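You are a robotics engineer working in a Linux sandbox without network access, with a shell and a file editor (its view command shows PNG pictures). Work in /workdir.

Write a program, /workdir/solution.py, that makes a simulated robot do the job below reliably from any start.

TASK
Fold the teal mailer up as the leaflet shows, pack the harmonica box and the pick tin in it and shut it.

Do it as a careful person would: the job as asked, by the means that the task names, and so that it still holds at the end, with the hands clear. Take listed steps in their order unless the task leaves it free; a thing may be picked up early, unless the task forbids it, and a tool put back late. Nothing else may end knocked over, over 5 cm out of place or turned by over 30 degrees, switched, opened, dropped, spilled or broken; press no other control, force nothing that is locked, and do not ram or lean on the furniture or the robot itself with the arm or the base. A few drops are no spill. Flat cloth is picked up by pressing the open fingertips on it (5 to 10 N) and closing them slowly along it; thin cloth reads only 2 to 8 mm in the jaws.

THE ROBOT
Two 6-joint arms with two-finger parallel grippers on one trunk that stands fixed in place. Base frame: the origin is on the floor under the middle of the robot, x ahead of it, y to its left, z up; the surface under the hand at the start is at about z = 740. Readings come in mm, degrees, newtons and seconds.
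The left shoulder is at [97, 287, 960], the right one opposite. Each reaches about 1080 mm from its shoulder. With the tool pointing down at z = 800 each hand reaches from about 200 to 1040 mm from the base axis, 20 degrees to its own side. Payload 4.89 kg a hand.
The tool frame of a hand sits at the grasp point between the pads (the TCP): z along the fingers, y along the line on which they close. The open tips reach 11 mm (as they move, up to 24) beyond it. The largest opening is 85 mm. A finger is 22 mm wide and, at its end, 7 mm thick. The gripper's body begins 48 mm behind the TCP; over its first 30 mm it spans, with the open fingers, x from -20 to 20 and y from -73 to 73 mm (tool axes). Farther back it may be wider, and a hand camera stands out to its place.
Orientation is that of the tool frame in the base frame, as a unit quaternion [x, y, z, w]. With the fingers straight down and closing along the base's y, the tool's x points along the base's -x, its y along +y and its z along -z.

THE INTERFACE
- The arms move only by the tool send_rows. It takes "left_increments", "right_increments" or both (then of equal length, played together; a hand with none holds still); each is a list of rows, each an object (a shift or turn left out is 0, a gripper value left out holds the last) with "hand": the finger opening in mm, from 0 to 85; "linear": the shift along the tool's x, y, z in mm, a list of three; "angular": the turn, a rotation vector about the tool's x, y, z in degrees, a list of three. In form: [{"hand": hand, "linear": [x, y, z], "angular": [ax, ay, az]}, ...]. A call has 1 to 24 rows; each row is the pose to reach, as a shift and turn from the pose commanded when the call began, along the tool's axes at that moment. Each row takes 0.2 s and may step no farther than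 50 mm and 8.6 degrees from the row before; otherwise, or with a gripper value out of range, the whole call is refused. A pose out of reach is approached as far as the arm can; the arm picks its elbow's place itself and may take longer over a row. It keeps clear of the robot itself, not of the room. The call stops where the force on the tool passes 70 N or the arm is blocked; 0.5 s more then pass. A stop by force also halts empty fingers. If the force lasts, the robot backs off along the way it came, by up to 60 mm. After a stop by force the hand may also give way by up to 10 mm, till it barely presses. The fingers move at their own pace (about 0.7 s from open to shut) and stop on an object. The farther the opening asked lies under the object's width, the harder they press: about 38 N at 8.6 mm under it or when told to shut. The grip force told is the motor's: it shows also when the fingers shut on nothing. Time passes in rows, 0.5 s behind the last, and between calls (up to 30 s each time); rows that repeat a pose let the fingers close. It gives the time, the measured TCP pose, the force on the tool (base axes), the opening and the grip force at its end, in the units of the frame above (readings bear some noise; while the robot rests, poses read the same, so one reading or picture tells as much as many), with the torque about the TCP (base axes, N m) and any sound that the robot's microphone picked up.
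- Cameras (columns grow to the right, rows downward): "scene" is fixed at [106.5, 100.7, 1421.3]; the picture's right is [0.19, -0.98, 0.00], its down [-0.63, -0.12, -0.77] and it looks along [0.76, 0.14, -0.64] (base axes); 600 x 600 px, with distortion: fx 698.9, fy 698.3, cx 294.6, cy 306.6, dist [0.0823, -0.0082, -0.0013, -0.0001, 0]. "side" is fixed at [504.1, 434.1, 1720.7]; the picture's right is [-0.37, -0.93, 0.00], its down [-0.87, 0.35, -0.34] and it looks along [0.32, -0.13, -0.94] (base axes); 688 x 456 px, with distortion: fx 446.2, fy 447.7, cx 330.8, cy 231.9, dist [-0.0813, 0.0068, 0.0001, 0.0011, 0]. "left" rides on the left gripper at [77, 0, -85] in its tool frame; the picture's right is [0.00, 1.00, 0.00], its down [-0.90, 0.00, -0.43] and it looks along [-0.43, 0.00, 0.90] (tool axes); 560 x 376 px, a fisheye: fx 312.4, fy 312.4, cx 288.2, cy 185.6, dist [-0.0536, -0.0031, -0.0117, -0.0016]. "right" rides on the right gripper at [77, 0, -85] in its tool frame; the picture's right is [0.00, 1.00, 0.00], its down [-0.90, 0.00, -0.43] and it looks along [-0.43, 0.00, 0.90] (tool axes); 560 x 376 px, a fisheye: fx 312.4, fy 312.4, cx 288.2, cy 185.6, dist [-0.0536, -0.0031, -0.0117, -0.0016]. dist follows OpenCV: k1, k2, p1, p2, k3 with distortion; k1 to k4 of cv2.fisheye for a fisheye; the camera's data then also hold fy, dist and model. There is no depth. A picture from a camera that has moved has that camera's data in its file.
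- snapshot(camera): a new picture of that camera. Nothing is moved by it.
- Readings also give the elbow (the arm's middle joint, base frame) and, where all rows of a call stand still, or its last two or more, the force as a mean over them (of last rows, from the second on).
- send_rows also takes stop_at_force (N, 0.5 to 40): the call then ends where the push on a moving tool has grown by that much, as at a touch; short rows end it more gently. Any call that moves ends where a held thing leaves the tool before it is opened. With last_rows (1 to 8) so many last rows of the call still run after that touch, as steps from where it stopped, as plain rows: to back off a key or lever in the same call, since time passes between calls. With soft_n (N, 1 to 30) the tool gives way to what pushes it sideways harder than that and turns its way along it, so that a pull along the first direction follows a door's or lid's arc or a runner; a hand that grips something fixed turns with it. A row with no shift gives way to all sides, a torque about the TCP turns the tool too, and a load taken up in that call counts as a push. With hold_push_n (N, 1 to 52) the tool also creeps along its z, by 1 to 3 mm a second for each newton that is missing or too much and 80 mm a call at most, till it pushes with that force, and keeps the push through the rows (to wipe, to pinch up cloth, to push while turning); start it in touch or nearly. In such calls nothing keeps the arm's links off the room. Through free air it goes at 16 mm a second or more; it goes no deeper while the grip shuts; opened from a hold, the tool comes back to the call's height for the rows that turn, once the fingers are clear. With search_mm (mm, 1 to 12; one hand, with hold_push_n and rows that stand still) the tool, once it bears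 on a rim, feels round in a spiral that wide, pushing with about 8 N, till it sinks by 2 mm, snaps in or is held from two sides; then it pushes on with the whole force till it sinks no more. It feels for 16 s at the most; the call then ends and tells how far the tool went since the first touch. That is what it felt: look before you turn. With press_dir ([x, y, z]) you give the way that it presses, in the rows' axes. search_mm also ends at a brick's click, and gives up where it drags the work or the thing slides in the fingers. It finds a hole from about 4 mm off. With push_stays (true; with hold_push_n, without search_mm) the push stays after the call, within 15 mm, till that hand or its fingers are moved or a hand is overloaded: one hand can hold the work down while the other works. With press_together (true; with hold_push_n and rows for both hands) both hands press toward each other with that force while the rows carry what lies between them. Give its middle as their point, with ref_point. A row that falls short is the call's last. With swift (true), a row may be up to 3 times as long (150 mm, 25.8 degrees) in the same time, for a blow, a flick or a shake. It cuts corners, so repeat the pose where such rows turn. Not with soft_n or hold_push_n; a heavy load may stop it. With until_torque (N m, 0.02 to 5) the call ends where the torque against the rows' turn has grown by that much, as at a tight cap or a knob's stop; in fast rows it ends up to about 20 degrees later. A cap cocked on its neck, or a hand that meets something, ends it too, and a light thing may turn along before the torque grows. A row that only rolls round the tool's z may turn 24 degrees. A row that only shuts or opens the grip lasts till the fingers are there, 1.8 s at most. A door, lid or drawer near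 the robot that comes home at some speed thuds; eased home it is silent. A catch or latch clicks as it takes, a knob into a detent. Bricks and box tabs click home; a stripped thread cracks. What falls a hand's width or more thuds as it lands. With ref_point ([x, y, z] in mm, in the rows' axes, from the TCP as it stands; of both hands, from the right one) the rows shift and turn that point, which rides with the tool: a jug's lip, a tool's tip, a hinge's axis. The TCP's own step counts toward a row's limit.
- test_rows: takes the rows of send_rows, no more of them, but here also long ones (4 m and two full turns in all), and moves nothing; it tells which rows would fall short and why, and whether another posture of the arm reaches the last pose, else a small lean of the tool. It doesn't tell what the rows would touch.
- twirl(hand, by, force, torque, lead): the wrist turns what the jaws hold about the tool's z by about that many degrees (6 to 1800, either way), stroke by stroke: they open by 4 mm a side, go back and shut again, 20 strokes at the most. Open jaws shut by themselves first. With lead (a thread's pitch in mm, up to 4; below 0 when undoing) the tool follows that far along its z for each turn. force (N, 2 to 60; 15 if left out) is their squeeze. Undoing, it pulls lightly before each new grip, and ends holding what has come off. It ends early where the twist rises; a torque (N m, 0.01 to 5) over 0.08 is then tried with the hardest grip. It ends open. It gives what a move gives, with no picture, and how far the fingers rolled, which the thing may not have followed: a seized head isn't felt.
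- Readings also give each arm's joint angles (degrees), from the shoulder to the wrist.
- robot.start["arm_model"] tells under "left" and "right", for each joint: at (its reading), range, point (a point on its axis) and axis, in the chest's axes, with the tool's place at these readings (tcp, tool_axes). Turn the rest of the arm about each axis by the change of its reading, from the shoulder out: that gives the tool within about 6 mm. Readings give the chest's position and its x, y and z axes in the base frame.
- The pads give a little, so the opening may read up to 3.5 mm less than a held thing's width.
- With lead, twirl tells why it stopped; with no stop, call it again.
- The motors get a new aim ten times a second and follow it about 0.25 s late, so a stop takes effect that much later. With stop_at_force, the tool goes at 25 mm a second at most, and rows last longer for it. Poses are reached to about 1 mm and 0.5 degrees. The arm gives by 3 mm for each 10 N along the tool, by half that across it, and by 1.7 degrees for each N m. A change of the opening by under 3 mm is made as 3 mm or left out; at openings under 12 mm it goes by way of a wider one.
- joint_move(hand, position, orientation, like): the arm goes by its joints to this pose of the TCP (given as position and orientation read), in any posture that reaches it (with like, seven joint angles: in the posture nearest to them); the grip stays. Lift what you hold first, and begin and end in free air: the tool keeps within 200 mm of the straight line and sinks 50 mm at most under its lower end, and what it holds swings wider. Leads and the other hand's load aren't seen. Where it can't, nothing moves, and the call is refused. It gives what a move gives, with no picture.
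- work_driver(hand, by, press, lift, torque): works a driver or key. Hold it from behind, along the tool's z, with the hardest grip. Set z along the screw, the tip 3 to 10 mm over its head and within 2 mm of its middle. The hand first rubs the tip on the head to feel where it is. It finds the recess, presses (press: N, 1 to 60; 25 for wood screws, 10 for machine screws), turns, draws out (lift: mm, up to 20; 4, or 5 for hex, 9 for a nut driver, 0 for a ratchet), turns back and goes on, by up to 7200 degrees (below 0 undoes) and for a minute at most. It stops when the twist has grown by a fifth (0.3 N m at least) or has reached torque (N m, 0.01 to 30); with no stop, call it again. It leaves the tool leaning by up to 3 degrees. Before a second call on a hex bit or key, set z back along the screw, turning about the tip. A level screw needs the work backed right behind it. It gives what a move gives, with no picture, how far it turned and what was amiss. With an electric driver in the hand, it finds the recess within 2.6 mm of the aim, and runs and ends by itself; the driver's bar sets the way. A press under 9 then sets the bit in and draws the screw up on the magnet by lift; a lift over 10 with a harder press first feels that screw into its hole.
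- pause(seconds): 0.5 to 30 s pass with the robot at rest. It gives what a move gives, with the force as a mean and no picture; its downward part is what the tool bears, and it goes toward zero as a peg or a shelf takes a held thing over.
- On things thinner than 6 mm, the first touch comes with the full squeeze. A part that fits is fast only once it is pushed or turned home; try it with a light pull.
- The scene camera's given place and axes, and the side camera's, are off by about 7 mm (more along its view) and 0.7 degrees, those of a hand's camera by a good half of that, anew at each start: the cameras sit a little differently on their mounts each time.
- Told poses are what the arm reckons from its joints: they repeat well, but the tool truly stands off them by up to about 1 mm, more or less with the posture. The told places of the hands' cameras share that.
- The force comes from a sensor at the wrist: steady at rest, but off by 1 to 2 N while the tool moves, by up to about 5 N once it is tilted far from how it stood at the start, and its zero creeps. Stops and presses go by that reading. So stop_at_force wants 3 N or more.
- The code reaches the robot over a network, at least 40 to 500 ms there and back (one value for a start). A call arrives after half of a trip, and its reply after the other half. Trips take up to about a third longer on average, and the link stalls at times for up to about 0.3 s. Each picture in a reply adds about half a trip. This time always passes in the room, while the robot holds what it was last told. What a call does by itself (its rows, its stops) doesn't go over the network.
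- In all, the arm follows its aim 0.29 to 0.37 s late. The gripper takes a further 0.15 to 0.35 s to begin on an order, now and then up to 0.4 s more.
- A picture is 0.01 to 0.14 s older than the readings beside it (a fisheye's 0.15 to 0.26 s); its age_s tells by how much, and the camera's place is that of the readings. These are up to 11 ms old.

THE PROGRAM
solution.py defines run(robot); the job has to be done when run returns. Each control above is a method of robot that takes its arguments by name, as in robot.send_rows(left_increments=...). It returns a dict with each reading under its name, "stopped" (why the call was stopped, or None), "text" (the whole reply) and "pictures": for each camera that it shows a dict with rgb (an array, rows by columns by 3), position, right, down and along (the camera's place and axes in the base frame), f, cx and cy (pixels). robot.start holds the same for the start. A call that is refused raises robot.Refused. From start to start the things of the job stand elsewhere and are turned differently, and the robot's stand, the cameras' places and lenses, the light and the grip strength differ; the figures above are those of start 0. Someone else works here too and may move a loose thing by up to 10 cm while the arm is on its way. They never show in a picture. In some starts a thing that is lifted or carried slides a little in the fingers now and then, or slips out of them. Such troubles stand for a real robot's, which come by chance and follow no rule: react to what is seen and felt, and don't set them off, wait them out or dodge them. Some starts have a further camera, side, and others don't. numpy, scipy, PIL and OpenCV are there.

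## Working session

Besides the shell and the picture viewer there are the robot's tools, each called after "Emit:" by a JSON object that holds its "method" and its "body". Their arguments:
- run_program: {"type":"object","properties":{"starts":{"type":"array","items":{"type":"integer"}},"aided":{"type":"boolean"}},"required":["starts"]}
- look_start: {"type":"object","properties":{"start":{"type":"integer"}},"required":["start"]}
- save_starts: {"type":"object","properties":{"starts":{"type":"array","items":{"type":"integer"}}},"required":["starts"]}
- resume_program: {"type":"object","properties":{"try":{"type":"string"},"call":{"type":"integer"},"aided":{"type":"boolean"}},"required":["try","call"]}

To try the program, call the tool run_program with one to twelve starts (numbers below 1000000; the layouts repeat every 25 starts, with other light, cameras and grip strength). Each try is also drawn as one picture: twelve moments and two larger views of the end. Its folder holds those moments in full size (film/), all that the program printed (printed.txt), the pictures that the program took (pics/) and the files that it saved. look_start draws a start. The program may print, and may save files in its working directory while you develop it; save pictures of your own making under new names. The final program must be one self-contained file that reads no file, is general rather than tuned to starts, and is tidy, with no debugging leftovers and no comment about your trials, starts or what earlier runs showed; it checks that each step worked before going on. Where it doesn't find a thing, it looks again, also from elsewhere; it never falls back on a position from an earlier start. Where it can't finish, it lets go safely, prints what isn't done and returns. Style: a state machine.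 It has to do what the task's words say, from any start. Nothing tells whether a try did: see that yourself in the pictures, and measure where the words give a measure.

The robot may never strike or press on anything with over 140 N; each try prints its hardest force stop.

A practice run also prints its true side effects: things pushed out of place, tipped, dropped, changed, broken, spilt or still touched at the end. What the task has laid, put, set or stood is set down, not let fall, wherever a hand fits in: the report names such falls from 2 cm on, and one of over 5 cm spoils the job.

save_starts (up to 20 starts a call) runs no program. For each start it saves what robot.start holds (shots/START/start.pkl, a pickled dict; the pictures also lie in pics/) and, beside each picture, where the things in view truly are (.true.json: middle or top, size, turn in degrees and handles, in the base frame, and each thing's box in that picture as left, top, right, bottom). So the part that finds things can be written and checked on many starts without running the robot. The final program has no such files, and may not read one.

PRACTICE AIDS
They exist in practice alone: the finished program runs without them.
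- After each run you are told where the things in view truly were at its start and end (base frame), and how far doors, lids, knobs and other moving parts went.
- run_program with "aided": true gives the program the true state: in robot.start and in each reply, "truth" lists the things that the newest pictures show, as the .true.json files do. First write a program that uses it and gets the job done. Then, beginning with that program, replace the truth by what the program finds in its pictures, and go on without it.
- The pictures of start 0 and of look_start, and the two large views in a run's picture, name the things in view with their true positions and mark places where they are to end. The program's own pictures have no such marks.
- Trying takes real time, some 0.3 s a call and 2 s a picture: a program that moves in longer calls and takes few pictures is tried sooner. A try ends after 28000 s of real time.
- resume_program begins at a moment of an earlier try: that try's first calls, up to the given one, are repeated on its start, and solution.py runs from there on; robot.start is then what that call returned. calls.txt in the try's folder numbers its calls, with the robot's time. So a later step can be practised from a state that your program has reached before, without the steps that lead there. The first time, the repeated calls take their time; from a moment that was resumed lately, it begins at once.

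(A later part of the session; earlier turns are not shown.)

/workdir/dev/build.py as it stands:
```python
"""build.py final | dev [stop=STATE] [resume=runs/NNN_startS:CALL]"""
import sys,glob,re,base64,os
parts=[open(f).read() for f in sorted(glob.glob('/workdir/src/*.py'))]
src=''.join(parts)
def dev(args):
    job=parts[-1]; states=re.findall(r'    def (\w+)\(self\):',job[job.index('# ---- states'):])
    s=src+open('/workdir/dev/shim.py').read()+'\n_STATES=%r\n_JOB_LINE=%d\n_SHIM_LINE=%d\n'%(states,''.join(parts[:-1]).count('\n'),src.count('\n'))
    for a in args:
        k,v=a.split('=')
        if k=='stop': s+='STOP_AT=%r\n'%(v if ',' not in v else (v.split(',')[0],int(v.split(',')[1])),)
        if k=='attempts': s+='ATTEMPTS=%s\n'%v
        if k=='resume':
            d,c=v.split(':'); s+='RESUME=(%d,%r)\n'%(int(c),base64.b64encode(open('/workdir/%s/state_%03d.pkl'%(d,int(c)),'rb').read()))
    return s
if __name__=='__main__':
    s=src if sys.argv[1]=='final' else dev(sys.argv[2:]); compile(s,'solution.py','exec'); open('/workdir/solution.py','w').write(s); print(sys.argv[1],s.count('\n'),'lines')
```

```bash
cd /workdir; cat src/f_job.py
```

```text
# ---------------------------------------------------------------- the job
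# Places on the table are given in the frame of its near edge: x along it, y into the table.

EDGE_PLACE = planar(-560, 53, 0)
SIDE_PLACE = {1: planar(-565, 120, 52), -1: planar(-515, 175, 52)}
BACK_PLACE = planar(-560, 85, 5)
TIN_PLACE = vec(-280, 230, 0)
HARMONICA_PLACE = vec(-880, 140, 0)
HUB = vec(0, 17, CARD)
ATTEMPTS = 4


class Job:
    """The state machine. Each state does one step, checks it and returns the next state."""

    def __init__(self, robot):
        self.robot, self.arms = robot, Arms(robot)
        self.mounts = {(camera, k): 0.0 for camera in CAMERAS for k in range(6)}
        self.table = planar(0, 0, TABLE_YAW, TABLE_Z)
        self.mailer = Mailer()
        self.tin = Item("pick tin", "yellow", (61, 39, 17), 4, bright_sides=False)
        self.harmonica = Item("harmonica box", "red", (108, 33, 21), 0.5, bright_sides=True)
        self.side = 1
        self.holder = self.grip = self.load = None
        self.loose = {}
        self.to_do = ["folding the mailer", "packing the pick tin", "packing the harmonica box",
                      "shutting the lid"]

    def run(self):
        state, setbacks = self.survey, {}
        while state:
            try:
                state = state()
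            except Setback as why:
                step = state.__name__.replace("_", " ")
                print(f"{step}: {why}")
                setbacks[step, self.side] = setbacks.get((step, self.side), 0) + 1
                again = setbacks[step, self.side] < ATTEMPTS
                self.let_go(keep=self.holder if again and isinstance(why, Flaw) else None)
                state = self.fallback(state) if again else None
        print("Not done: " + ", ".join(self.to_do) if self.to_do else "The mailer is packed and shut.")

    def fallback(self, state):
        """The state from which an interrupted step can be made anew."""
        if state in (self.raise_side, self.roll_side, self.press_tab):
            return self.review_side
        return self.lay_at_edge if state == self.crease_back else state

    # ---- looking

    @property
    def box(self):
        return self.mailer.pose()

    @property
    def folds(self):
        return self.mailer.state

    def look(self, *cameras):
        return [View(camera, self.arms.take(self.robot.snapshot(camera=camera))["pictures"][camera],
                     self.mounts) for camera in cameras or CAMERAS]

    def hover(self, points, heading=0.0):
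        """Bring open hands to rest over the points, for a look."""
        goals = {hand: tips_at(within_reach(hand, point, 780), pointing_down(heading), 85)
                 for hand, point in points.items()}
        self.arms.travel(goals, dict.fromkeys(goals, 85), then={h: [g] * 2 for h, g in goals.items()})

    def see_mailer(self, views, folds=None):
        """Fit the mailer's place and the given folds to the views; tell whether it fits."""
        folds, believed = folds or {}, dict(self.folds)
        for radius in (0, 140):
            if radius:
                self.folds.update(believed)
                for reach, turns in ((radius, np.arange(-40, 41, 8)), (30, np.arange(-6, 7, 3))):
                    search(self.mailer, views, (self.box, reach, reach), self.folds["yaw"] + turns,
                           CARD + 0.4 * self.folds["back"], 4)
            for fold, angles in folds.items():
                scan(self.mailer, views, fold, angles)
            free = [fold for fold in folds if fold != "floor" or self.folds[fold]]
            count, _ = refine(self.mailer, views, {**PLACE_SPREAD, **dict.fromkeys(free, 8.0)})
            if count > 40 and agreement(self.mailer, views) > 0.9:
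                return True
        self.folds.update(believed)
        return False

    def find_mailer(self, folds=None):
        """Look at the free mailer from both sides, and from other places if need be."""
        tipping = {"floor": (0, self.folds["back"])} if 20 < self.folds["back"] < 60 else {}
        folds = {**tipping, **self.loose, **(folds or {})}
        for ahead, heading, height in ((30, 0, 0), (-40, -30, 60), (90, 25, 60)):
            middle = apply(self.box, (0, 25, CLEAR_HEIGHT + 15 + height)) + X * ahead
            self.hover({"left": middle + 150 * Y, "right": middle - 180 * Y}, heading)
            if self.see_mailer(self.look(), folds):
                return
        raise Setback("the mailer is not seen as it should be")

    def check_mailer(self, folds=None):
        """Look at the mailer from where the hands are, and follow any slide in the fingers."""
        believed = self.box
        if not self.see_mailer(self.look(), folds):
            raise Setback("the mailer is not as expected")
        if self.holder:
            # The pinch places the mailer better than the pictures do, except along the wall.
            off = inverse(believed) @ self.box
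            if abs(off[1, 3]) > 8 or abs(yaw_of(off)) > 4:
                raise Setback("the mailer has shifted in the fingers")
            slide = off[0, 3] if abs(off[0, 3]) > 3.5 else 0.0
            self.mailer.put(believed @ shift(slide, 0, 0))
            self.grip = shift(-slide, 0, 0) @ self.grip

    def see_item(self, item, views, area):
        """Search the area for the item; tell whether a view bears the find out."""
        believed, top = dict(item.state), item.state.get("z", 0.0) + item.height
        level = planar(area[0][0, 3], area[0][1, 3], yaw_of(area[0]), TABLE_Z)
        search(item, views, (level, *area[1:]), range(0, 180, 15), top, 4)
        search(item, views, (planar(item.state["x"], item.state["y"], 0, TABLE_Z), 20, 20),
               range(0, 180, 6), top, 2)
        refine(item, views, PLACE_SPREAD, (5, 3, 3))
        if any(agreement(item, [view]) > 0.8 for view in views):
            return True
        item.state = believed
        return False

    def find_item(self, item, hand):
        """Search the near part of the table, from several places if need be."""
        item.state["z"] = 0.0
        for along in (None, -300, -480) if hand == "right" else (None, -1050, -800, -600):
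            if along:
                self.hover({hand: apply(self.table, (along, 120, 320))})
            if self.see_item(item, self.look("scene", hand), (self.table @ shift(-730, 160, 0), 560, 165)):
                return
        raise Setback(f"the {item.name} is not found")

    # ---- handling

    def move(self, paths, grip=None, speed=45.0):
        """Move along paths that are given in the mailer's frame."""
        self.arms.move({hand: [self.box @ pose for pose in path] for hand, path in paths.items()},
                       grip, speed)

    def reach(self, paths, grip=None, height=CLEAR_HEIGHT):
        """As move, but come to the first poses from above."""
        paths = {hand: [self.box @ pose for pose in path] for hand, path in paths.items()}
        self.arms.travel({hand: path[0] for hand, path in paths.items()}, grip, height,
                         {hand: path[1:] for hand, path in paths.items()})

    def held(self, front):
        """The holding hand's pose, in the mailer's frame, with the front wall at this angle."""
        return crease("front", front) @ self.grip

    def front_frame(self):
        return crease("back", -self.folds["floor"]) @ crease("front", self.folds["front"])

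    def pinch_front(self, hand):
        self.arms.grasp(hand, 0, 1.5, 6)
        self.holder = hand
        self.grip = inverse(self.box @ self.front_frame()) @ self.arms.aim[hand]

    def hold_at(self, side, place):
        """Have this side's hand hold the front wall upright, with the mailer at the place."""
        hand = SIDE_NAME[side]
        if self.holder != hand:
            self.find_mailer()
            pinch = self.front_frame() @ front_pinch(side)
            self.reach({hand: [backed(pinch, 70), pinch, pinch]}, {hand: 36})
            self.pinch_front(hand)
        start, goal = self.box, self.table @ place
        floor, front = self.folds["floor"], self.folds["front"]
        path = [start @ crease("back", (part - 1) * floor) @ self.held(front + part * (90 - front))
                for part in steps(0, 1, 7 / max(7, floor, 90 - front))]
        if len(path) > 1 or distance(start, goal) > 15 or abs(wrap(yaw_of(goal) - yaw_of(start))) > 4:
            path += [blend(start, goal, part) @ self.held(90) for part in steps(0, 1, 0.12) + [1, 1]]
            self.mailer.put(goal)
            self.folds.update(floor=0.0, front=90.0)
            self.arms.move({hand: path}, speed=25)
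            self.check_mailer({"back": range(25, 95, 8)})

    def let_go(self, keep):
        """Set down what is carried, open the fingers and draw the hands away, but for one to keep."""
        arms, hands = self.arms, [hand for hand in HANDS if hand != keep]
        for hand in hands:
            try:
                if self.load is not None and hand in arms.holds:
                    arms.travel({hand: raised(self.load, 6)}, height=0)
                    arms.lower(hand, 12)
                if arms.opening(hand) > 1.5:
                    arms.set_fingers(hand, min(85, arms.opening(hand) + 20))
            except Setback as why:
                print(f"letting go: {why}")
        self.holder, self.load = keep, None
        for hand in hands:
            try:
                away = backed(arms.aim[hand], 80 if arms.aim[hand][2, 3] < TABLE_Z + CLEAR_HEIGHT else 0)
                arms.move({hand: [away, raised(away, max(0, TABLE_Z + CLEAR_HEIGHT - away[2, 3]))]}, speed=30)
            except Setback as why:
                print(f"drawing back: {why}")

    def approach(self, item, hand, pose_over):
        """Come over the item until a look from there finds it where the hand is aimed."""
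        for _ in range(5):
            aimed, pose = item.pose(), backed(pose_over(), 95)
            self.arms.travel({hand: pose}, {hand: 85}, then={hand: [pose] * 2},
                             height=CLEAR_HEIGHT if distance(self.arms.aim[hand], pose) > 130 else 0)
            if not self.see_item(item, self.look(hand), (aimed, 50, 50)):
                self.find_item(item, hand)
            elif distance(aimed, item.pose()) < 15:
                return
        raise Setback(f"the {item.name} does not stay in place")

    def pick(self, item, hand, lengthwise):
        """Take the item from the table, with the jaws across its length or its width."""
        width = item.length if lengthwise else item.width

        def grasp_pose():
            heading = wrap(item.state["yaw"] + (90 if lengthwise else 0) + 10, 180) - 10
            return tips_at(apply(item.pose(), (0, 0, item.height - 11.5)), pointing_down(heading), width)

        self.approach(item, hand, grasp_pose)
        pose = grasp_pose()
        self.arms.move({hand: [raised(pose, 45), pose, pose]}, {hand: min(85, width + 26)}, speed=22)
        self.arms.grasp(hand, width - 4.5, width - 2.5, width + 4)
        self.load = pose
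        return width

    def drag(self, presses, motions, depth):
        """Press fingertips on something and lead it over the table through the motions."""
        self.arms.travel({hand: raised(pose, 35) for hand, pose in presses.items()},
                         dict.fromkeys(presses, 0), height=100)
        down = {hand: raised(pose, -depth) for hand, pose in presses.items()}
        paths = {}
        for hand, pose in down.items():
            tip = apply(pose, (0, 0, tip_reach(0)))
            path = [shift(*(apply(motion, tip) - tip)) @ pose for motion in motions]
            paths[hand] = [raised(presses[hand], 4), pose, pose] + path + [path[-1], raised(path[-1], 25)]
        self.arms.move(paths, speed=18)

    # ---- states

    def survey(self):
        """Find the blank and the table's edge, and measure on the blank how the cameras sit."""
        self.mounts.update(dict.fromkeys(self.mounts, 0.0))
        area = (planar(750, 280, TABLE_YAW, TABLE_Z), 500, 240)
        for ahead in (None, 550, 720):
            if ahead:
                self.hover({"left": vec(ahead, 520, TABLE_Z + 340), "right": vec(ahead - 100, -50, TABLE_Z + 340)})
            views = self.look()
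            self.mailer.put(area[0])
            search(self.mailer, views, area, range(0, 360, 8), CARD, 6)
            refine(self.mailer, views, PLACE_SPREAD, (16, 10, 6, 3), CAMERAS)
            if agreement(self.mailer, views) > 0.85:
                break
        else:
            raise Setback("the blank is not found")
        middle = apply(self.box, (0, 45, 0))
        for left_heading, right_heading, height in ((50, 20, 230), (-70, 90, 310)):
            goals = {"left": tips_at(within_reach("left", middle + Z * height, 760),
                                     pointing_down(left_heading), 85),
                     "right": tips_at(within_reach("right", middle + vec(-220, -240, height), 760),
                                      pointing_down(right_heading, 12), 85)}
            self.arms.move({hand: [goal] * 4 for hand, goal in goals.items()})
            views += self.look("left", "right")
        _, doubt = refine(self.mailer, views, PLACE_SPREAD, (12, 8, 5, 3, 3), CAMERAS)
        if min(agreement(self.mailer, [view]) for view in views) < 0.7 or max(doubt["x"], doubt["y"]) > 1:
            raise Setback("the views of the blank do not agree")
        self.table, contrast = find_table_edge(views)
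        if contrast < 0.25:
            raise Setback("the table's edge is not clear")
        return self.park_tin

    def park_tin(self):
        """Set the tin aside, off the stretch of the table's edge that the folding needs."""
        self.find_item(self.tin, "right")
        width = self.pick(self.tin, "right", lengthwise=False)
        place = apply(self.table, TIN_PLACE)
        pose = tips_at(place + Z * (self.tin.height - 11.5), pointing_down(70), width)
        self.arms.move({"right": [raised(self.load, 18), raised(pose, 18), raised(pose, 4), pose, pose]})
        self.arms.set_fingers("right", width + 20)
        self.load = None
        self.tin.put(planar(*place[:2], 70))
        return self.lay_at_edge

    def lay_at_edge(self):
        """Turn and slide the blank until its front wall juts out over the table's edge."""
        for _ in range(10):
            self.find_mailer()
            place = inverse(self.table) @ self.box
            turn, off = -yaw_of(place), EDGE_PLACE[:3, 3] - place[:3, 3]
            if abs(turn) < 6 and abs(off[0]) < 35 and abs(off[1]) < 10:
                return self.crease_back
            hub = apply(self.box, HUB)
            goal = apply(self.table @ EDGE_PLACE, HUB + Y * (15 if abs(turn) > 35 else 0))
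            if abs(turn) < 5 or np.linalg.norm(goal - hub) > 110:
                press = tips_at(hub, pointing_down(0))
                self.drag({"left": press}, [shift(*(1.1 * (goal - hub)))], 9)
                self.mailer.put(shift(*(goal - hub)) @ self.box)
< truncated lines 297-323 >
... @ self.grip for angle in steps(start, end, 6.5)]

            self.move({"right": [back_anchor(3), back_anchor(-6), back_anchor(-6)]}, speed=15)
            self.move({"left": swing(0, 102) + swing(102, 102) + swing(102, 58)})
            away = back_anchor(0)
            self.move({"right": [backed(away, 15), shift(130, 0, 30) @ away, shift(200, -20, 150) @ away]})
            self.move({"left": swing(58, 0) + swing(0, 0) * 2})
            self.folds.update(back=40.0)
        self.check_mailer({"back": range(0, 60, 8)})
        if self.folds["back"] < 25:
            raise Setback("the back wall has not taken its crease")
        self.loose.update(front=range(0, 95, 10), back=range(25, 95, 8))
        return self.fold_ears

    def fold_ears(self):
        """Fold the side's two ears far in, since they spring back by half."""
        side, hand = self.side, SIDE_NAME[self.side]
        self.hold_at(-side, SIDE_PLACE[side])
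        out, ears = shift(side * 40, 0, 0), {}
        for wall in ("front", "back"):
            tilt = self.folds[wall]
            most = np.interp(tilt, (50, 80), (135, 172))
            path = [ear_push(side, wall, tilt, angle)
                    for angle in [-19] + steps(-19, most, 22) + [most] * 5 + steps(most, 65, 28)]
            if wall == "front":
                self.reach({hand: [backed(path[0], 70), backed(path[0], 25)]}, {hand: 0}, height=150)
            else:
                path = [out @ path[0]] + path
            self.move({hand: path + [out @ path[-1], shift(side * 70, -30, 10) @ path[-1]]})
            self.folds[f"{hand} {wall} ear"] = most / 2
            ears[f"{hand} {wall} ear"] = (0, most / 2)
        self.loose.update(ears)
        self.check_mailer(ears)
        if min(self.folds[ear] for ear in ears) < 20:
            raise Flaw("an ear still sticks out")
        return self.raise_side

    def raise_side(self):
        """Get a fingertip under the side flap, lifting the mailer for it if need be; stand it up."""
        side, hand = self.side, SIDE_NAME[self.side]
        outer, bend = self.folds[hand + " outer"], self.folds[hand + " top"] + self.folds[hand + " inner"]
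        self.loose.update({f"{hand} {part}": range(0, 105, 12) for part in ("outer", "top", "inner")})
        if outer > 30:
            path = [side_push(side, angle, 50, 45) for angle in steps(outer - 30, 91, 12)]
            self.reach({hand: [shift(side * 60, 0, 0) @ path[0]] + path + path[-1:]}, {hand: 0})
        else:
            # A front wall that is not locked yet is eased back, so that the floor hangs level.
            lift, sweep = (48, 60) if side > 0 else (90, 90)
            eased = [self.held(angle) for angle in steps(90, lift, 8)]
            push = [side_push(side, *point, np.clip(bend, 0, 40)) for point in SIDE_SWEEP]
            self.move({hand: [side_scoop(side, 232, 70)], self.holder: eased}, {hand: 0})
            self.move({hand: [side_scoop(side, 232, 2), side_scoop(side, 203, 2)] + push,
                       self.holder: [raised(eased[-1], 42)] * 3 + [raised(self.held(sweep), 15), self.held(sweep)]},
                      speed=30)
            self.move({self.holder: [self.held(angle) for angle in steps(sweep, 90, 8) + [90, 90]]})
        self.folds.update({f"{hand} {part}": 88.0 for part in ("outer", "front ear", "back ear")})
        self.check_mailer({f"{hand} {part}": range(0, 105, 12) for part in ("outer", "top")})
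        if self.folds[hand + " outer"] < 70:
            raise Flaw("the side wall is not up")
        return self.roll_side

    def roll_side(self):
        """Roll the inner wall over the ears, close to its creases, and squeeze it upright."""
        side, hand = self.side, SIDE_NAME[self.side]
        curled = self.folds[hand + " top"] + self.folds[hand + " inner"] > 70
        behind = tips_at(vec(side * 89.5, -5, 63 if curled else 73), leaning_in(side, 38))
        self.move({hand: [behind] * 2})
        self.arms.set_fingers(hand, 30)
        self.move({hand: [inner_finger(side, x, z, 30, lean) for x, z, lean in INNER_ROLL]})
        self.folds.update({hand + " top": 80.0, hand + " inner": 100.0})
        self.move({hand: [inner_finger(side, 67.5, 20, 18)] * 3}, {hand: 18})
        self.move({hand: [inner_finger(side, 75, 20, 10)] * 2}, {hand: 10})
        self.arms.set_fingers(hand, 5)
        if not 7 < self.arms.opening(hand) < 13:
            raise Flaw(f"the doubled wall reads {self.arms.opening(hand):.1f} mm")
        self.arms.set_fingers(hand, 20)
        self.move({hand: [inner_finger(side, 70, 80, 20)]})
        return self.press_tab

    def press_tab(self):
        """Press on the doubled wall until its tab has clicked into the floor."""
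        side, hand = self.side, SIDE_NAME[self.side]
        self.reach({hand: [wall_top_press(side, 74)] * 2}, {hand: 0}, height=0)
        for z in (55, 51, 47):
            self.move({hand: [wall_top_press(side, z)] * 3 + [wall_top_press(side, 75)]}, speed=12)
            if self.arms.clicked:
                break
        self.move({hand: [wall_top_press(side, 120)] + [shift(side * 110, 0, 0) @ wall_top_press(side, 170)] * 3})
        self.folds.update({hand + " outer": 90.0, hand + " top": 84.0, hand + " inner": 96.0})
        self.check_mailer({hand + " outer": range(0, 105, 12)})
        if self.folds[hand + " outer"] < (70 if self.arms.clicked else 84):
            raise Flaw("the tab has not caught")
        self.folds[hand + " outer"], self.arms.clicked = 90.0, False
        self.loose = {"back": range(25, 95, 8), "front": (45, 70, 90)} if side > 0 else {}
        return self.raise_back if side > 0 else self.fold_tuck

    def review_side(self):
        """See how far the side has got after a setback."""
        side, hand = self.side, SIDE_NAME[self.side]
        self.hold_at(-side, SIDE_PLACE[side])
        self.reach({hand: [side_scoop(side, 215, 110)] * 3}, {hand: 0})
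        self.check_mailer({fold: angles for fold, angles in self.loose.items() if fold.startswith(hand)})
        outer = self.folds[hand + " outer"]
        if outer > 78:
            self.reach({hand: [wall_top_press(side, 130)]}, height=150)
            return self.press_tab
        return self.raise_side if outer > 30 else self.fold_ears

    def raise_back(self):
        """Push the back wall upright; its ear slides into the locked side and stays there."""
        self.hold_at(-1, BACK_PLACE)
        start = self.folds["back"]
        self.reach({"right": [lid_push(start - 14, 170), lid_push(start - 10)]}, {"right": 0}, height=150)
        self.move({"right": [lid_push(angle) for angle in steps(start - 10, 96, 10) + [96, 96, 85, 72]]
                   + [lid_push(72, 170)] * 3}, speed=28)
        self.folds["back"] = 88.0
        self.check_mailer({"back": range(40, 95, 8), "lid": (0,), "tuck": (0,)})
        if self.folds["back"] < 80:
            raise Flaw("the back wall does not stay up")
        return self.change_hands

    def change_hands(self):
        """The right hand takes over the front wall, to free the left one for the other side."""
        if self.holder:
            self.move({"right": [shift(230, -40, 230) @ frame(leaning_in(1, 20), ORIGIN)]})
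            self.hold_at(-1, SIDE_PLACE[-1])
            pinch, giver = crease("front", 90) @ front_pinch(1), self.held(90)
            self.move({"right": [backed(pinch, 110), backed(pinch, 50), pinch, pinch]}, {"right": 25})
            self.pinch_front("right")
            self.arms.set_fingers("left", 25)
            self.move({"left": [backed(giver, 70)]})
            self.check_mailer()
        self.side = -1
        return self.fold_ears

    def fold_tuck(self):
        """Crease the tuck flap, not too far, as its spring keeps the lid shut; lean the lid back."""
        self.hold_at(1, SIDE_PLACE[-1])
        self.check_mailer({"lid": range(-30, 20, 8), "tuck": range(0, 70, 12)})
        lid, tuck = self.folds["lid"], self.folds["tuck"]
        pinch = tuck_pinch(lid, tuck)
        self.reach({"left": [backed(pinch, 50), pinch, pinch]}, {"left": 40})
        self.arms.grasp("left", 0, 1.5, 6)
        self.loose = {"lid": range(-40, 20, 8), "tuck": range(0, 90, 12)}
        self.move({"left": [tuck_pinch(lid + (-60 - lid) * k, tuck + (118 - tuck) * k) for k in steps(0, 1, 0.1) + [1, 1]]
                   + [tuck_pinch(-60 + 35 * k, 118 - 56 * k) for k in steps(0, 1, 0.2)]})
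        self.arms.set_fingers("left", 40)
        self.move({"left": [backed(tuck_pinch(LID_LEAN, 62), 45)] + [wing_hand(-1, 170, 220, 30, 44, 40)] * 3})
        self.folds.update(lid=LID_LEAN, tuck=60.0)
        self.check_mailer(self.loose)
        if self.folds["tuck"] < 35 or self.folds["lid"] > -12:
            raise Flaw("the tuck flap or the lid has not taken its crease")
        return self.fold_wings

    def roll_wing(self, side):
        """Roll the wing flat against the lid and pinch it there."""
        hand = SIDE_NAME[side]
        self.loose[hand + " wing"] = (0, 35, 70, 100)
        self.move({hand: [wing_hand(side, 160, 115, -28, 44), wing_hand(side, 116, 91, -28, 44)]
                   + [wing_hand(side, x, 91, ahead, 44) for x, ahead in WING_ROLL]}, {hand: 44})
        self.move({hand: [wing_hand(side, 47, 91, 5, 6)] * 4}, {hand: 0})
        if not 4.8 < self.arms.opening(hand) < 10:
            raise Setback(f"the {hand} wing is not in the pinch")

    def fold_wings(self):
        """Fold both wings flat and keep them so a while, that they stay square to the lid."""
        if self.holder is None:
            self.hold_at(1, SIDE_PLACE[-1])
            self.reach({"left": [wing_hand(-1, 170, 220, 30, 44, 40)]})
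        self.roll_wing(-1)
        self.arms.set_fingers("right", 30)
        self.holder = None
        self.move({"right": [backed(self.held(90), 90), wing_hand(1, 170, 190, 50, 44, 45)]}, {"right": 44})
        self.roll_wing(1)
        self.arms.pause(4)
        for width, points in ((20, [(47, 91, 17)] * 2), (44, [(52, 95, 38)] * 4 + [(78, 99, 38), (140, 125, 38)])):
            self.move({hand: [wing_hand(side, *point, width) for point in points] for side, hand in SIDE_NAME.items()},
                      dict.fromkeys(HANDS, width))
        self.move({hand: [wing_hand(side, 200, 220, 38, 44, 30)] for side, hand in SIDE_NAME.items()})
        self.folds.update({"left wing": 100.0, "right wing": 100.0})
        self.find_mailer()
        if min(self.folds["left wing"], self.folds["right wing"]) < 80:
            raise Setback("a wing stands too far out")
        self.to_do.remove("folding the mailer")
        return self.pack_tin

    def pack(self, item, hand, floor):
        """Carry the item in from its side, ahead of the lid, and set it down on the floor height."""
        side, lengthwise = (1, True) if hand == "right" else (-1, False)
        width = self.pick(item, hand, lengthwise)
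        seen = self.box
        self.check_mailer()
        if distance(seen, self.box) > 25:
            raise Setback("the mailer has moved")
        rest = vec(0, -8, floor + item.height - 11.5)
        axes = pointing_down(90 if lengthwise else 0)

        def over(x, y, z, tilt):
            return tips_at(vec(x, y, z), rotation(X * tilt) @ axes, width)

        start = inverse(self.box) @ self.load
        self.move({hand: [raised(start, 18), over(side * 175, -32, 28, 0), over(side * 175, -32, 92, 14),
                          over(0, -32, 92, 14), over(0, -8, rest[2] + 42, 14), over(0, -8, rest[2] + 18, 3)]
                   + [over(0, -8, rest[2] + 6, 0)] * 2}, speed=35)
        self.arms.lower(hand, 6 + floor)
        self.load = None
        self.arms.set_fingers(hand, width + 5)
        self.move({hand: [over(0, -8, rest[2] + 16, 0), over(0, -8, rest[2] + 42, 14)] + [over(0, -20, 150, 14)] * 3})
        item.state["z"] = floor
        if not self.see_item(item, self.look(hand), (self.box, 45, 30)):
            raise Setback(f"the {item.name} is not seen in the mailer")
        self.to_do.remove("packing the " + item.name)
        self.move({hand: [over(0, -50, CLEAR_HEIGHT, 14)]})

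    def pack_tin(self):
        self.find_item(self.tin, "right")
        self.pack(self.tin, "right", CARD)
        return self.fetch_harmonica

    def fetch_harmonica(self):
        """Slide the harmonica box to where the left hand can come straight down on it."""
        item = self.harmonica

        def press():
            out = from_shoulder("left", item.pose()[:3, 3])
            axes = pointing_down(math.degrees(math.atan2(out[1], out[0])), 36)
            return touching(apply(item.pose(), (0, 0, item.height)) + 4 * unit(out), axes, -Z)

        self.find_item(item, "left")
        for _ in range(3):
            if np.linalg.norm(from_shoulder("left", item.pose()[:3, 3])) < 850:
                return self.pack_harmonica
            self.approach(item, "left", press)
            way = apply(self.table, HARMONICA_PLACE) - item.pose()[:3, 3]
            self.drag({"left": press()}, [shift(*way)], 3)
            self.arms.move({"left": [backed(raised(self.arms.aim["left"], 60), 40)] * 3})
            self.find_item(item, "left")
        raise Setback("the harmonica box stays out of reach")

    def pack_harmonica(self):
        self.hover({"right": apply(self.box, (0, 0, CLEAR_HEIGHT + 15)) + vec(30, -180, 0)})
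        self.pack(self.harmonica, "left", CARD + self.tin.height)
        return self.shut_lid

    def shut_lid(self):
        """Swing the lid over, bend the tuck flap in behind the front wall and press it home."""
        self.find_mailer({"lid": range(-40, 90, 8)})
        start = self.folds["lid"] - 12
        entry = lid_span(start, 80, -25)
        self.reach({"right": [box_anchor(130), box_anchor(70)], "left": [backed(entry, 70)]},
                   {"right": 56, "left": 80})
        self.move({"right": [box_anchor(54.5)] * 2, "left": [entry]}, speed=25)
        self.move({"left": [lid_span(lid, 80, -30) for lid in steps(start, 42, 10) + [42]]})
        self.move({"left": [lid_span(42, 54, -32)] * 2}, {"left": 54})
        for tuck in (75, 97, 117):
            width, tilt = span_for(41, tuck)
            self.move({"left": [lid_span(41, width, tilt)] * 2}, {"left": width})
        self.move({"left": [lid_span(lid, width, span_for(lid, 117)[1]) for lid in (46, 50, 55, 60, 64, 64)]})
        self.move({"left": [lid_span(65, 52, 20)] * 2}, {"left": 52})
        home = lid_span(95, 52, 0)
        self.move({"left": [lid_span(lid, 52, tilt) for lid, tilt in ((68, 10), (73, 3), (79, 0), (85, 0), (90, 0))]
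                   + [home] * 3 + [raised(home, 40)]})
        self.move({"right": [box_anchor(100)]})
        self.folds.update(lid=90.0, tuck=90.0)
        self.loose = {}
        self.find_mailer({"lid": range(40, 91, 5), "tuck": (60, 75, 90)})
        if self.folds["lid"] < 84:
            raise Setback("the lid has sprung open")
        self.to_do.remove("shutting the lid")
        return None


def run(robot):
    Job(robot).run()
```

```bash
cd /workdir; sed -n 290,328p src/f_job.py; cat src/d_arms.py
```

```text
                return self.crease_back
            hub = apply(self.box, HUB)
            goal = apply(self.table @ EDGE_PLACE, HUB + Y * (15 if abs(turn) > 35 else 0))
            if abs(turn) < 5 or np.linalg.norm(goal - hub) > 110:
                press = tips_at(hub, pointing_down(0))
                self.drag({"left": press}, [shift(*(1.1 * (goal - hub)))], 9)
                self.mailer.put(shift(*(goal - hub)) @ self.box)
                continue
            turn = float(np.clip(1.15 * turn, -55, 55))
            across = rotation(Z * (yaw_of(self.table) + 192 - turn / 2)) @ X
            presses = {hand: touching(hub - side * 100 * across, tool_axes(side * 0.3 * across - Z, -X), -Z)
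                       for side, hand in SIDE_NAME.items()}
            motions = [shift(*(part * (goal - hub))) @ about(hub, Z, part * turn) for part in steps(0, 1, 0.15)]
            self.drag(presses, motions, 9)
            self.mailer.put(shift(*(goal - hub)) @ about(hub, Z, 0.75 * turn) @ self.box)
        raise Setback("the blank does not come to the table's edge")

    def crease_back(self):
        """Pinch the front wall, pin the back wall and swing the floor up against it."""
        pinch, seen = self.front_frame() @ front_pinch(-1), self.box
        flat = self.folds["back"] < 25
        ready = backed(pinch, 55)
        self.move({"left": [raised(crease("front", 45) @ backed(pinch, 30), 150), raised(backed(pinch, 60), 40),
                            ready, ready],
                   **({"right": [back_anchor(170), back_anchor(110)]} if flat else {})}, {"left": 30})
        self.check_mailer()
        if distance(seen, self.box) > 6:
            raise Setback("the blank has moved")
        self.move({"left": [pinch] * 2, **({"right": [back_anchor(25)]} if flat else {})}, {"right": 0}, speed=30)
        self.pinch_front("left")
        self.loose["back"] = range(0, 60, 8)
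        if flat:
            def swing(start, end):
                return [crease("back", -angle) @ self.grip for angle in steps(start, end, 6.5)]

            self.move({"right": [back_anchor(3), back_anchor(-6), back_anchor(-6)]}, speed=15)
            self.move({"left": swing(0, 102) + swing(102, 102) + swing(102, 58)})
            away = back_anchor(0)
            self.move({"right": [backed(away, 15), shift(130, 0, 30) @ away, shift(200, -20, 150) @ away]})
# ---------------------------------------------------------------- the arms

HANDS = ("left", "right")
SHOULDER = {"left": vec(60, 420, 0), "right": vec(60, -420, 0)}
CLEAR_HEIGHT = 240.0
FORCE_LIMIT = 45.0


class Setback(Exception):
    """A step did not go as planned."""


class Flaw(Setback):
    """A fold has not come out as it should, but the mailer is still held as believed."""


def tip_reach(width):
    """How far the fingertips stand beyond the TCP at this opening."""
    return math.sqrt(57.5**2 - (width / 2 - 5.7) ** 2) - 32.8


def tool_axes(z, x):
    z = unit(z)
    x = unit(x - z * (z @ x))
    return np.column_stack([x, np.cross(z, x), z])


def pointing_down(heading, lean=0.0):
    """Tool axes with the camera facing the heading and the fingers leaning that way."""
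    return rotation(Z * heading) @ rotation(-Y * lean) @ tool_axes(-Z, -X)


def tips_at(point, axes, width=0.0, offset=(0, 0)):
    return frame(axes, point - axes @ vec(*offset, tip_reach(width)))


def touching(point, axes, push, width=0.0):
    """The pose in which the fingertips' leading corner, for this push, lies at the point."""
    lead = np.clip(8 * axes.T @ unit(push), -1, 1)
    return tips_at(point, axes, width, (11 * lead[0], (7 + width / 2) * lead[1]))


def backed(pose, length):
    return pose @ shift(0, 0, -length)


def raised(pose, height):
    return shift(0, 0, height) @ pose


def from_shoulder(hand, point):
    return vec(*point[:2], 0) - SHOULDER[hand]


def within_reach(hand, point, radius):
    out = from_shoulder(hand, point)
    return point - unit(out) * max(0.0, np.linalg.norm(out) - radius)


class Arms:
    """Plays paths of poses (base frame) and watches over forces and what the hands hold."""

    def __init__(self, robot):
        self.robot, self.reading = robot, dict(robot.start)
        self.aim = {hand: self.pose(hand) for hand in HANDS}
        self.holds = {}
        self.clicked = False

    def pose(self, hand):
        return frame(Rotation.from_quat(self.reading[hand + "_orientation"]).as_matrix(),
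                     self.reading[hand + "_position"])

    def opening(self, hand):
        return self.reading[hand + "_opening"]

    def force(self, hand):
        return vec(*self.reading[hand + "_force"])

    def take(self, reply):
        self.reading.update(reply)
        self.clicked |= "click" in str(reply.get("heard", ""))
        return reply

    def rows(self, paths, speed):
        """Cut the paths into rows, so that the hands pass their waypoints together."""
        length = max(len(path) for path in paths.values())
        here, rows = {hand: self.aim[hand] for hand in paths}, []
        for k in range(length):
            there = {hand: path[min(k, len(path) - 1)] for hand, path in paths.items()}
            count = math.ceil(max(max(distance(here[hand], there[hand]) / speed, 1e-3,
                                      np.linalg.norm(turn_of(inverse(here[hand]) @ there[hand])) / 8.2)
                                  for hand in paths))
            rows += [{hand: blend(here[hand], there[hand], part) for hand in paths}
                     for part in steps(0, 1, 1.0001 / count)]
            here = there
        return rows

    def send(self, rows, grip, **options):
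        increments = {}
        for hand in rows[0]:
            moves = [inverse(self.aim[hand]) @ row[hand] for row in rows]
            opening = {"hand": float(grip[hand])} if hand in grip else {}
            increments[hand + "_increments"] = [
                {"linear": move[:3, 3].tolist(), "angular": turn_of(move).tolist(), **opening}
                for move in moves]
        try:
            reply = self.take(self.robot.send_rows(**increments, **options))
        except self.robot.Refused as refusal:
            raise Setback(f"a move was refused ({refusal})") from refusal
        trouble = reply["stopped"] or next((key for key in reply if "out of reach" in key), None)
        self.aim.update({hand: self.pose(hand) if trouble else pose for hand, pose in rows[-1].items()})
        return trouble

    def move(self, paths, grip=None, speed=45.0):
        """speed is in mm a row; grip gives openings that are asked for as the move begins."""
        grip, rows, restarts = grip or {}, self.rows(paths, speed), 0
        while rows:
            batch, rows = rows[:24], rows[24:]
            trouble = self.send(batch, grip)
            self.check()
            if trouble:
                restarts += 1
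                if "left the tool" not in trouble or restarts > 3:
                    raise Setback(f"a move ended early ({trouble})")
                # Fingers that lift off a surface end the call as a lost load does.
                gaps = [sum(distance(row[hand], self.aim[hand]) for hand in row) for row in batch]
                rest = batch[int(np.argmin(gaps)):] + rows
                rows = self.rows({hand: [row[hand] for row in rest] for hand in paths}, speed)

    def check(self):
        for hand in HANDS:
            if hand in self.holds and self.opening(hand) < self.holds[hand]:
                del self.holds[hand]
                raise Setback(f"the {hand} hand has lost its hold")
            if np.linalg.norm(self.force(hand)) > FORCE_LIMIT:
                raise Setback(f"the {hand} hand has met something")

    def set_fingers(self, hand, width):
        self.holds.pop(hand, None)
        self.move({hand: [self.aim[hand]]}, {hand: width})

    def grasp(self, hand, width, least, most):
        """Close the fingers; from now on the opening has to stay over least."""
        self.set_fingers(hand, width)
        if not least < self.opening(hand) < most:
            raise Setback(f"the {hand} hand's grip reads {self.opening(hand):.1f} mm")
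        self.holds[hand] = least

    def lower(self, hand, depth):
        """Sink slowly until what the hand holds bears on something."""
        self.send(self.rows({hand: [raised(self.aim[hand], -depth)]}, 2.0)[:24], {}, stop_at_force=4)
        self.check()

    def travel(self, goals, grip=None, height=CLEAR_HEIGHT, then=None):
        """Go up, across at a clear height and down to the goals, then along further paths."""
        def lifted(pose):
            return raised(pose, max(0.0, TABLE_Z + height + 24 - pose[2, 3]))

        paths = {}
        for hand, goal in goals.items():
            start, end = lifted(self.aim[hand]), lifted(goal)
            middle = blend(start, end, 0.5)
            if np.linalg.norm(turn_of(inverse(start) @ end)) > 130:
                middle[:3, :3] = pointing_down(0)  # the short way round may pass the wrist's limit
            paths[hand] = [start, middle, end, goal] + (then or {}).get(hand, [])
        self.move(paths, grip)

    def pause(self, seconds):
        self.take(self.robot.pause(seconds=seconds))
```

```bash
cd /workdir; cat src/e_poses.py src/b_things.py; python3 dev/build.py dev attempts=2
```

```text
# ---------------------------------------------------------------- hand poses, in the mailer's frame

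WING_ROLL = ((116, -10), (117, -2), (115, 10), (109, 23), (98, 32), (86, 37), (75, 38), (64, 36),
             (54, 30), (47, 23))
INNER_ROLL = ((72, 80, 33), (67, 76, 28), (63, 70, 21), (61, 64, 15), (60, 58, 10), (59, 50, 6), (58, 40, 3),
              (56, 30, 0), (55.5, 20, 0))
SIDE_SWEEP = ((12, 116, 50), (20, 115, 50), (30, 113, 50), (40, 112, 50), (50, 110, 50), (60, 106, 50),
              (70, 100, 45), (80, 92, 40), (91, 84, 36))
LID_LEAN = -25.0


def leaning_in(side, lean):
    """Tool axes of a hand that reaches in from its side, with its camera to the front."""
    co, si = cos_sin(lean)
    return tool_axes((-side * si, 0, -co), -Y)


def front_pinch(side):
    """A pinch on the front wall, in the wall's own frame. It leaves room for the other hand."""
    x, lean = (32, 27) if side > 0 else (38, 30)
    co, si = cos_sin(lean)
    return tips_at(vec(side * x, -80, CARD / 2), tool_axes((-side * si, co, 0), X), CARD)


def back_anchor(height):
    """A fingertip that pins the flat back wall down, clear of the floor as that swings up."""
    return touching(vec(45, 76, CARD + height), tool_axes((-0.75, -0.7, -1), -Z), -Z)


def ear_push(side, wall, wall_angle, angle):
    """A fingertip behind the wall's ear when that is folded by the angle."""
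    slant = max(0.0, 90 - wall_angle)
    up = np.interp(slant, (0, 50), (27, 38)) + HALF_WIDTH
    out = np.interp(angle, (60, 85, 125, 150), (30, 24, 24, 28))
    ear = crease(wall, wall_angle) @ crease(f"{SIDE_NAME[side]} {wall} ear", angle)
    point = apply(ear, (side * (EAR_X + out), up if wall == "back" else -up, 0))
    swerve = rotation(Z * side * angle * (0.06 if wall == "front" else -0.06))
    return touching(point, swerve @ rotation(-X * slant / 5) @ leaning_in(side, 58 - slant / 4), ear[:3, 2])


def side_scoop(side, x, z):
    return touching(vec(side * x, -15, z), leaning_in(side, 50), -Z)


def side_push(side, angle, out, lean, bend=0.0):
    """A fingertip under the side flap, with its outer wall at the angle and the rest bent on."""
    flap = crease(SIDE_NAME[side] + " outer", angle) @ crease(SIDE_NAME[side] + " top", bend)
    return touching(apply(flap, (side * (HALF_LENGTH + out), -15, 0)), leaning_in(side, lean), flap[:3, 2])


def inner_finger(side, x, z, width, lean=0.0):
    """The hand astride a side wall, with the pad of its inner finger at x and z."""
    return tips_at(vec(side * x, -5, z), leaning_in(side, lean), width, (0, side * width / 2))


def wall_top_press(side, z):
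    return touching(vec(side * 79, -8, z), tool_axes((-0.2 * side, 0.25, -1), -Y), -Z)


def lid_push(angle, x=45.0):
    """The right fingertip behind the tuck flap, with the back wall and the lid at the angle."""
    back = crease("back", angle)
    return touching(apply(back, (x, 218, -1)), tool_axes((-0.76, -0.5, -0.42), -Y), back[:3, 2])


def lid_frame(lid):
    return crease("back", 90) @ crease("lid", lid)


def tuck_pinch(lid, tuck):
    return lid_frame(lid) @ crease("tuck", tuck) @ tips_at(vec(-30, 232, CARD / 2), tool_axes(-Y, -X), CARD)


def wing_hand(side, x, z, ahead, width, lean=60.0):
    """The hand astride the lid's side edge, with its front pad so far ahead of the lid."""
    co, si = cos_sin(lean)
    axes = tool_axes((-side * si, 0, -co), vec(side, 0, -1))
    return (about(vec(0, HALF_WIDTH, 62.4), X, LID_LEAN)
            @ tips_at(vec(side * x, HALF_WIDTH - ahead + width / 2, z), axes, width))


def box_anchor(z):
    """Both right fingertips on top of the right wall."""
    return tips_at(vec(87, 0, z), tool_axes((-0.34, 0, -0.94), X), 56)


def lid_span(lid, width, tilt):
    """One finger behind the lid and the other ahead of the tuck flap."""
    co, si = cos_sin(tilt)
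    span = vec(0, -co, -si)
    point = apply(lid_frame(lid), (0, LID_Y + 60, 0)) + span * width / 2
    return tips_at(point, tool_axes(np.cross(X, span), -X), width)


def span_for(lid, tuck):
    """The width and tilt at which the fingers hold the tuck flap at this angle."""
    span = (apply(lid_frame(lid) @ crease("tuck", tuck), (0, TUCK_Y + 33, 0))
            - apply(lid_frame(lid), (0, LID_Y + 60, 0)))
    return float(np.linalg.norm(span)), math.degrees(math.atan2(-span[2], -span[1]))


# ---------------------------------------------------------------- the things
# The mailer's frame sits under the middle of its floor: y runs toward the lid and x to the
# right. A side is +1 (right) or -1 (left). A fold's angle is 0 where the card is flat.

CARD = 3.0
HALF_LENGTH, HALF_WIDTH = 83.1, 45.5
EAR_X, WING_X, LID_Y, TUCK_Y = 80.0, 71.4, 106.4, 194.0
SIDE_NAME = {1: "right", -1: "left"}


def rectangle(x0, x1, y0, y1):
    return [(x0, y0), (x1, y0), (x1, y1), (x0, y1)]


def mailer_panels():
    """Each panel's parent, a point on its crease, the crease's axis and its flat outline."""
    tuck = [(66.8, TUCK_Y), (66.8, 231), (60.5, 244), (48, 249.3)]
    ear = [(EAR_X, 48), (116, 48), (120.6, 54), (120.6, 88.7), (97, 102.7), (EAR_X, 104.4)]
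    wing = [(WING_X, 108.7), (87, 113.7), (97, 118.5), (109, 129), (118, 140),
            (123, 149), (123, 169.2), (WING_X, 187.7)]
    panels = {
        "floor": (None, None, None, rectangle(-HALF_LENGTH, HALF_LENGTH, -HALF_WIDTH, HALF_WIDTH)),
        "front": ("floor", (0, -HALF_WIDTH), -X, rectangle(-EAR_X, EAR_X, -105.5, -HALF_WIDTH)),
        "back": ("floor", (0, HALF_WIDTH), X, rectangle(-EAR_X, EAR_X, HALF_WIDTH, LID_Y)),
        "lid": ("back", (0, LID_Y), X, rectangle(-WING_X, WING_X, LID_Y, TUCK_Y)),
        "tuck": ("lid", (0, TUCK_Y), X, tuck + [(-x, y) for x, y in tuck[::-1]]),
    }
    for side, name in SIDE_NAME.items():
        for part, parent, outline in (
                ("front ear", "front", [(x, -y) for x, y in ear]),
                ("back ear", "back", ear),
                ("wing", "lid", wing),
                ("outer", "floor", rectangle(HALF_LENGTH, 144.3, -46.5, 46.5)),
                ("top", name + " outer", rectangle(144.3, 151.1, -42.5, 42.5)),
                ("inner", name + " top", [(151.1, -42.5), (209.7, -39.5), (209.7, 39.5), (151.1, 42.5)])):
            outline = [(side * x, y) for x, y in outline]
            panels[f"{name} {part}"] = (parent, (outline[0][0], 0), -side * Y, outline)
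    return panels


PANELS = mailer_panels()


def crease(panel, angle):
    """The motion of a panel against its parent when it is folded by the angle."""
    _, point, axis, _ = PANELS[panel]
    return about(vec(*point, CARD / 2), axis, angle)


def ring(outline, z, spacing):
    """Points along a closed outline, and the same points moved a little along it."""
    points, ahead = [], []
    for a, b in zip(outline, outline[1:] + outline[:1]):
        a, b = vec(*a, z), vec(*b, z)
        count = max(1, round(np.linalg.norm(b - a) / spacing))
        points += [a + (b - a) * (k + 0.5) / count for k in range(count)]
        ahead += [point + unit(b - a) for point in points[-count:]]
    return np.array([points, ahead])


class Thing:
    """A coloured thing on the table, with what is believed of its place in `state`."""

    def __init__(self, name, colour):
        self.name, self.colour = name, colour
        self.state = {"x": 0.0, "y": 0.0, "yaw": 0.0}

    def pose(self, state=None):
        state = state or self.state
        return planar(state["x"], state["y"], state["yaw"], TABLE_Z + state.get("z", 0.0))

    def put(self, pose):
        self.state.update(x=pose[0, 3], y=pose[1, 3], yaw=yaw_of(pose))


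class Mailer(Thing):
    """The card as a tree of panels; the state also holds the angle of each fold.

    The floor's angle tells how far the mailer has tipped over onto its back wall.
    """

    period = 360

    def __init__(self):
        super().__init__("mailer", "teal")
        self.state.update(dict.fromkeys(PANELS, 0.0))
        self.faces = {(panel, z): (np.array([(x, y, z) for x, y in data[3]]), ring(data[3], z, 5))
                      for panel, data in PANELS.items() for z in (0.0, CARD)}

    def frames(self, state):
        frames = {"floor": self.pose(state) @ crease("back", -state["floor"])}
        for panel, (parent, *_) in PANELS.items():
            if parent:
                frames[panel] = frames[parent] @ crease(panel, state[panel])
        return frames

    def parts(self, frames, eye):
        """The faces turned to the eye: each one's frame name, corners and outline points."""
        for panel, pose in frames.items():
            upper = (eye - pose[:3, 3]) @ pose[:3, 2] > CARD / 2
            yield (panel, *self.faces[panel, CARD if upper else 0.0])


class Item(Thing):
    """A small block. Of one with dull sides, only the top counts as coloured."""

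    period = 180

    def __init__(self, name, colour, size, corner, bright_sides):
        super().__init__(name, colour)
        self.length, self.width, self.height = size
        x, y = self.length / 2, self.width / 2
        half = [(x, corner - y), (x, y - corner), (x - corner, y), (corner - x, y)]
        outline = half + [(-a, -b) for a, b in half]
        levels = (0.0, self.height) if bright_sides else (self.height,)
        self.corners = np.array([(a, b, z) for a, b in outline for z in levels])
        self.outline = np.concatenate([ring(outline, z, 3) for z in levels], axis=1)

    def frames(self, state):
        return {"body": self.pose(state)}

    def parts(self, frames, eye):
        yield "body", self.corners, self.outline


dev 1380 lines
```

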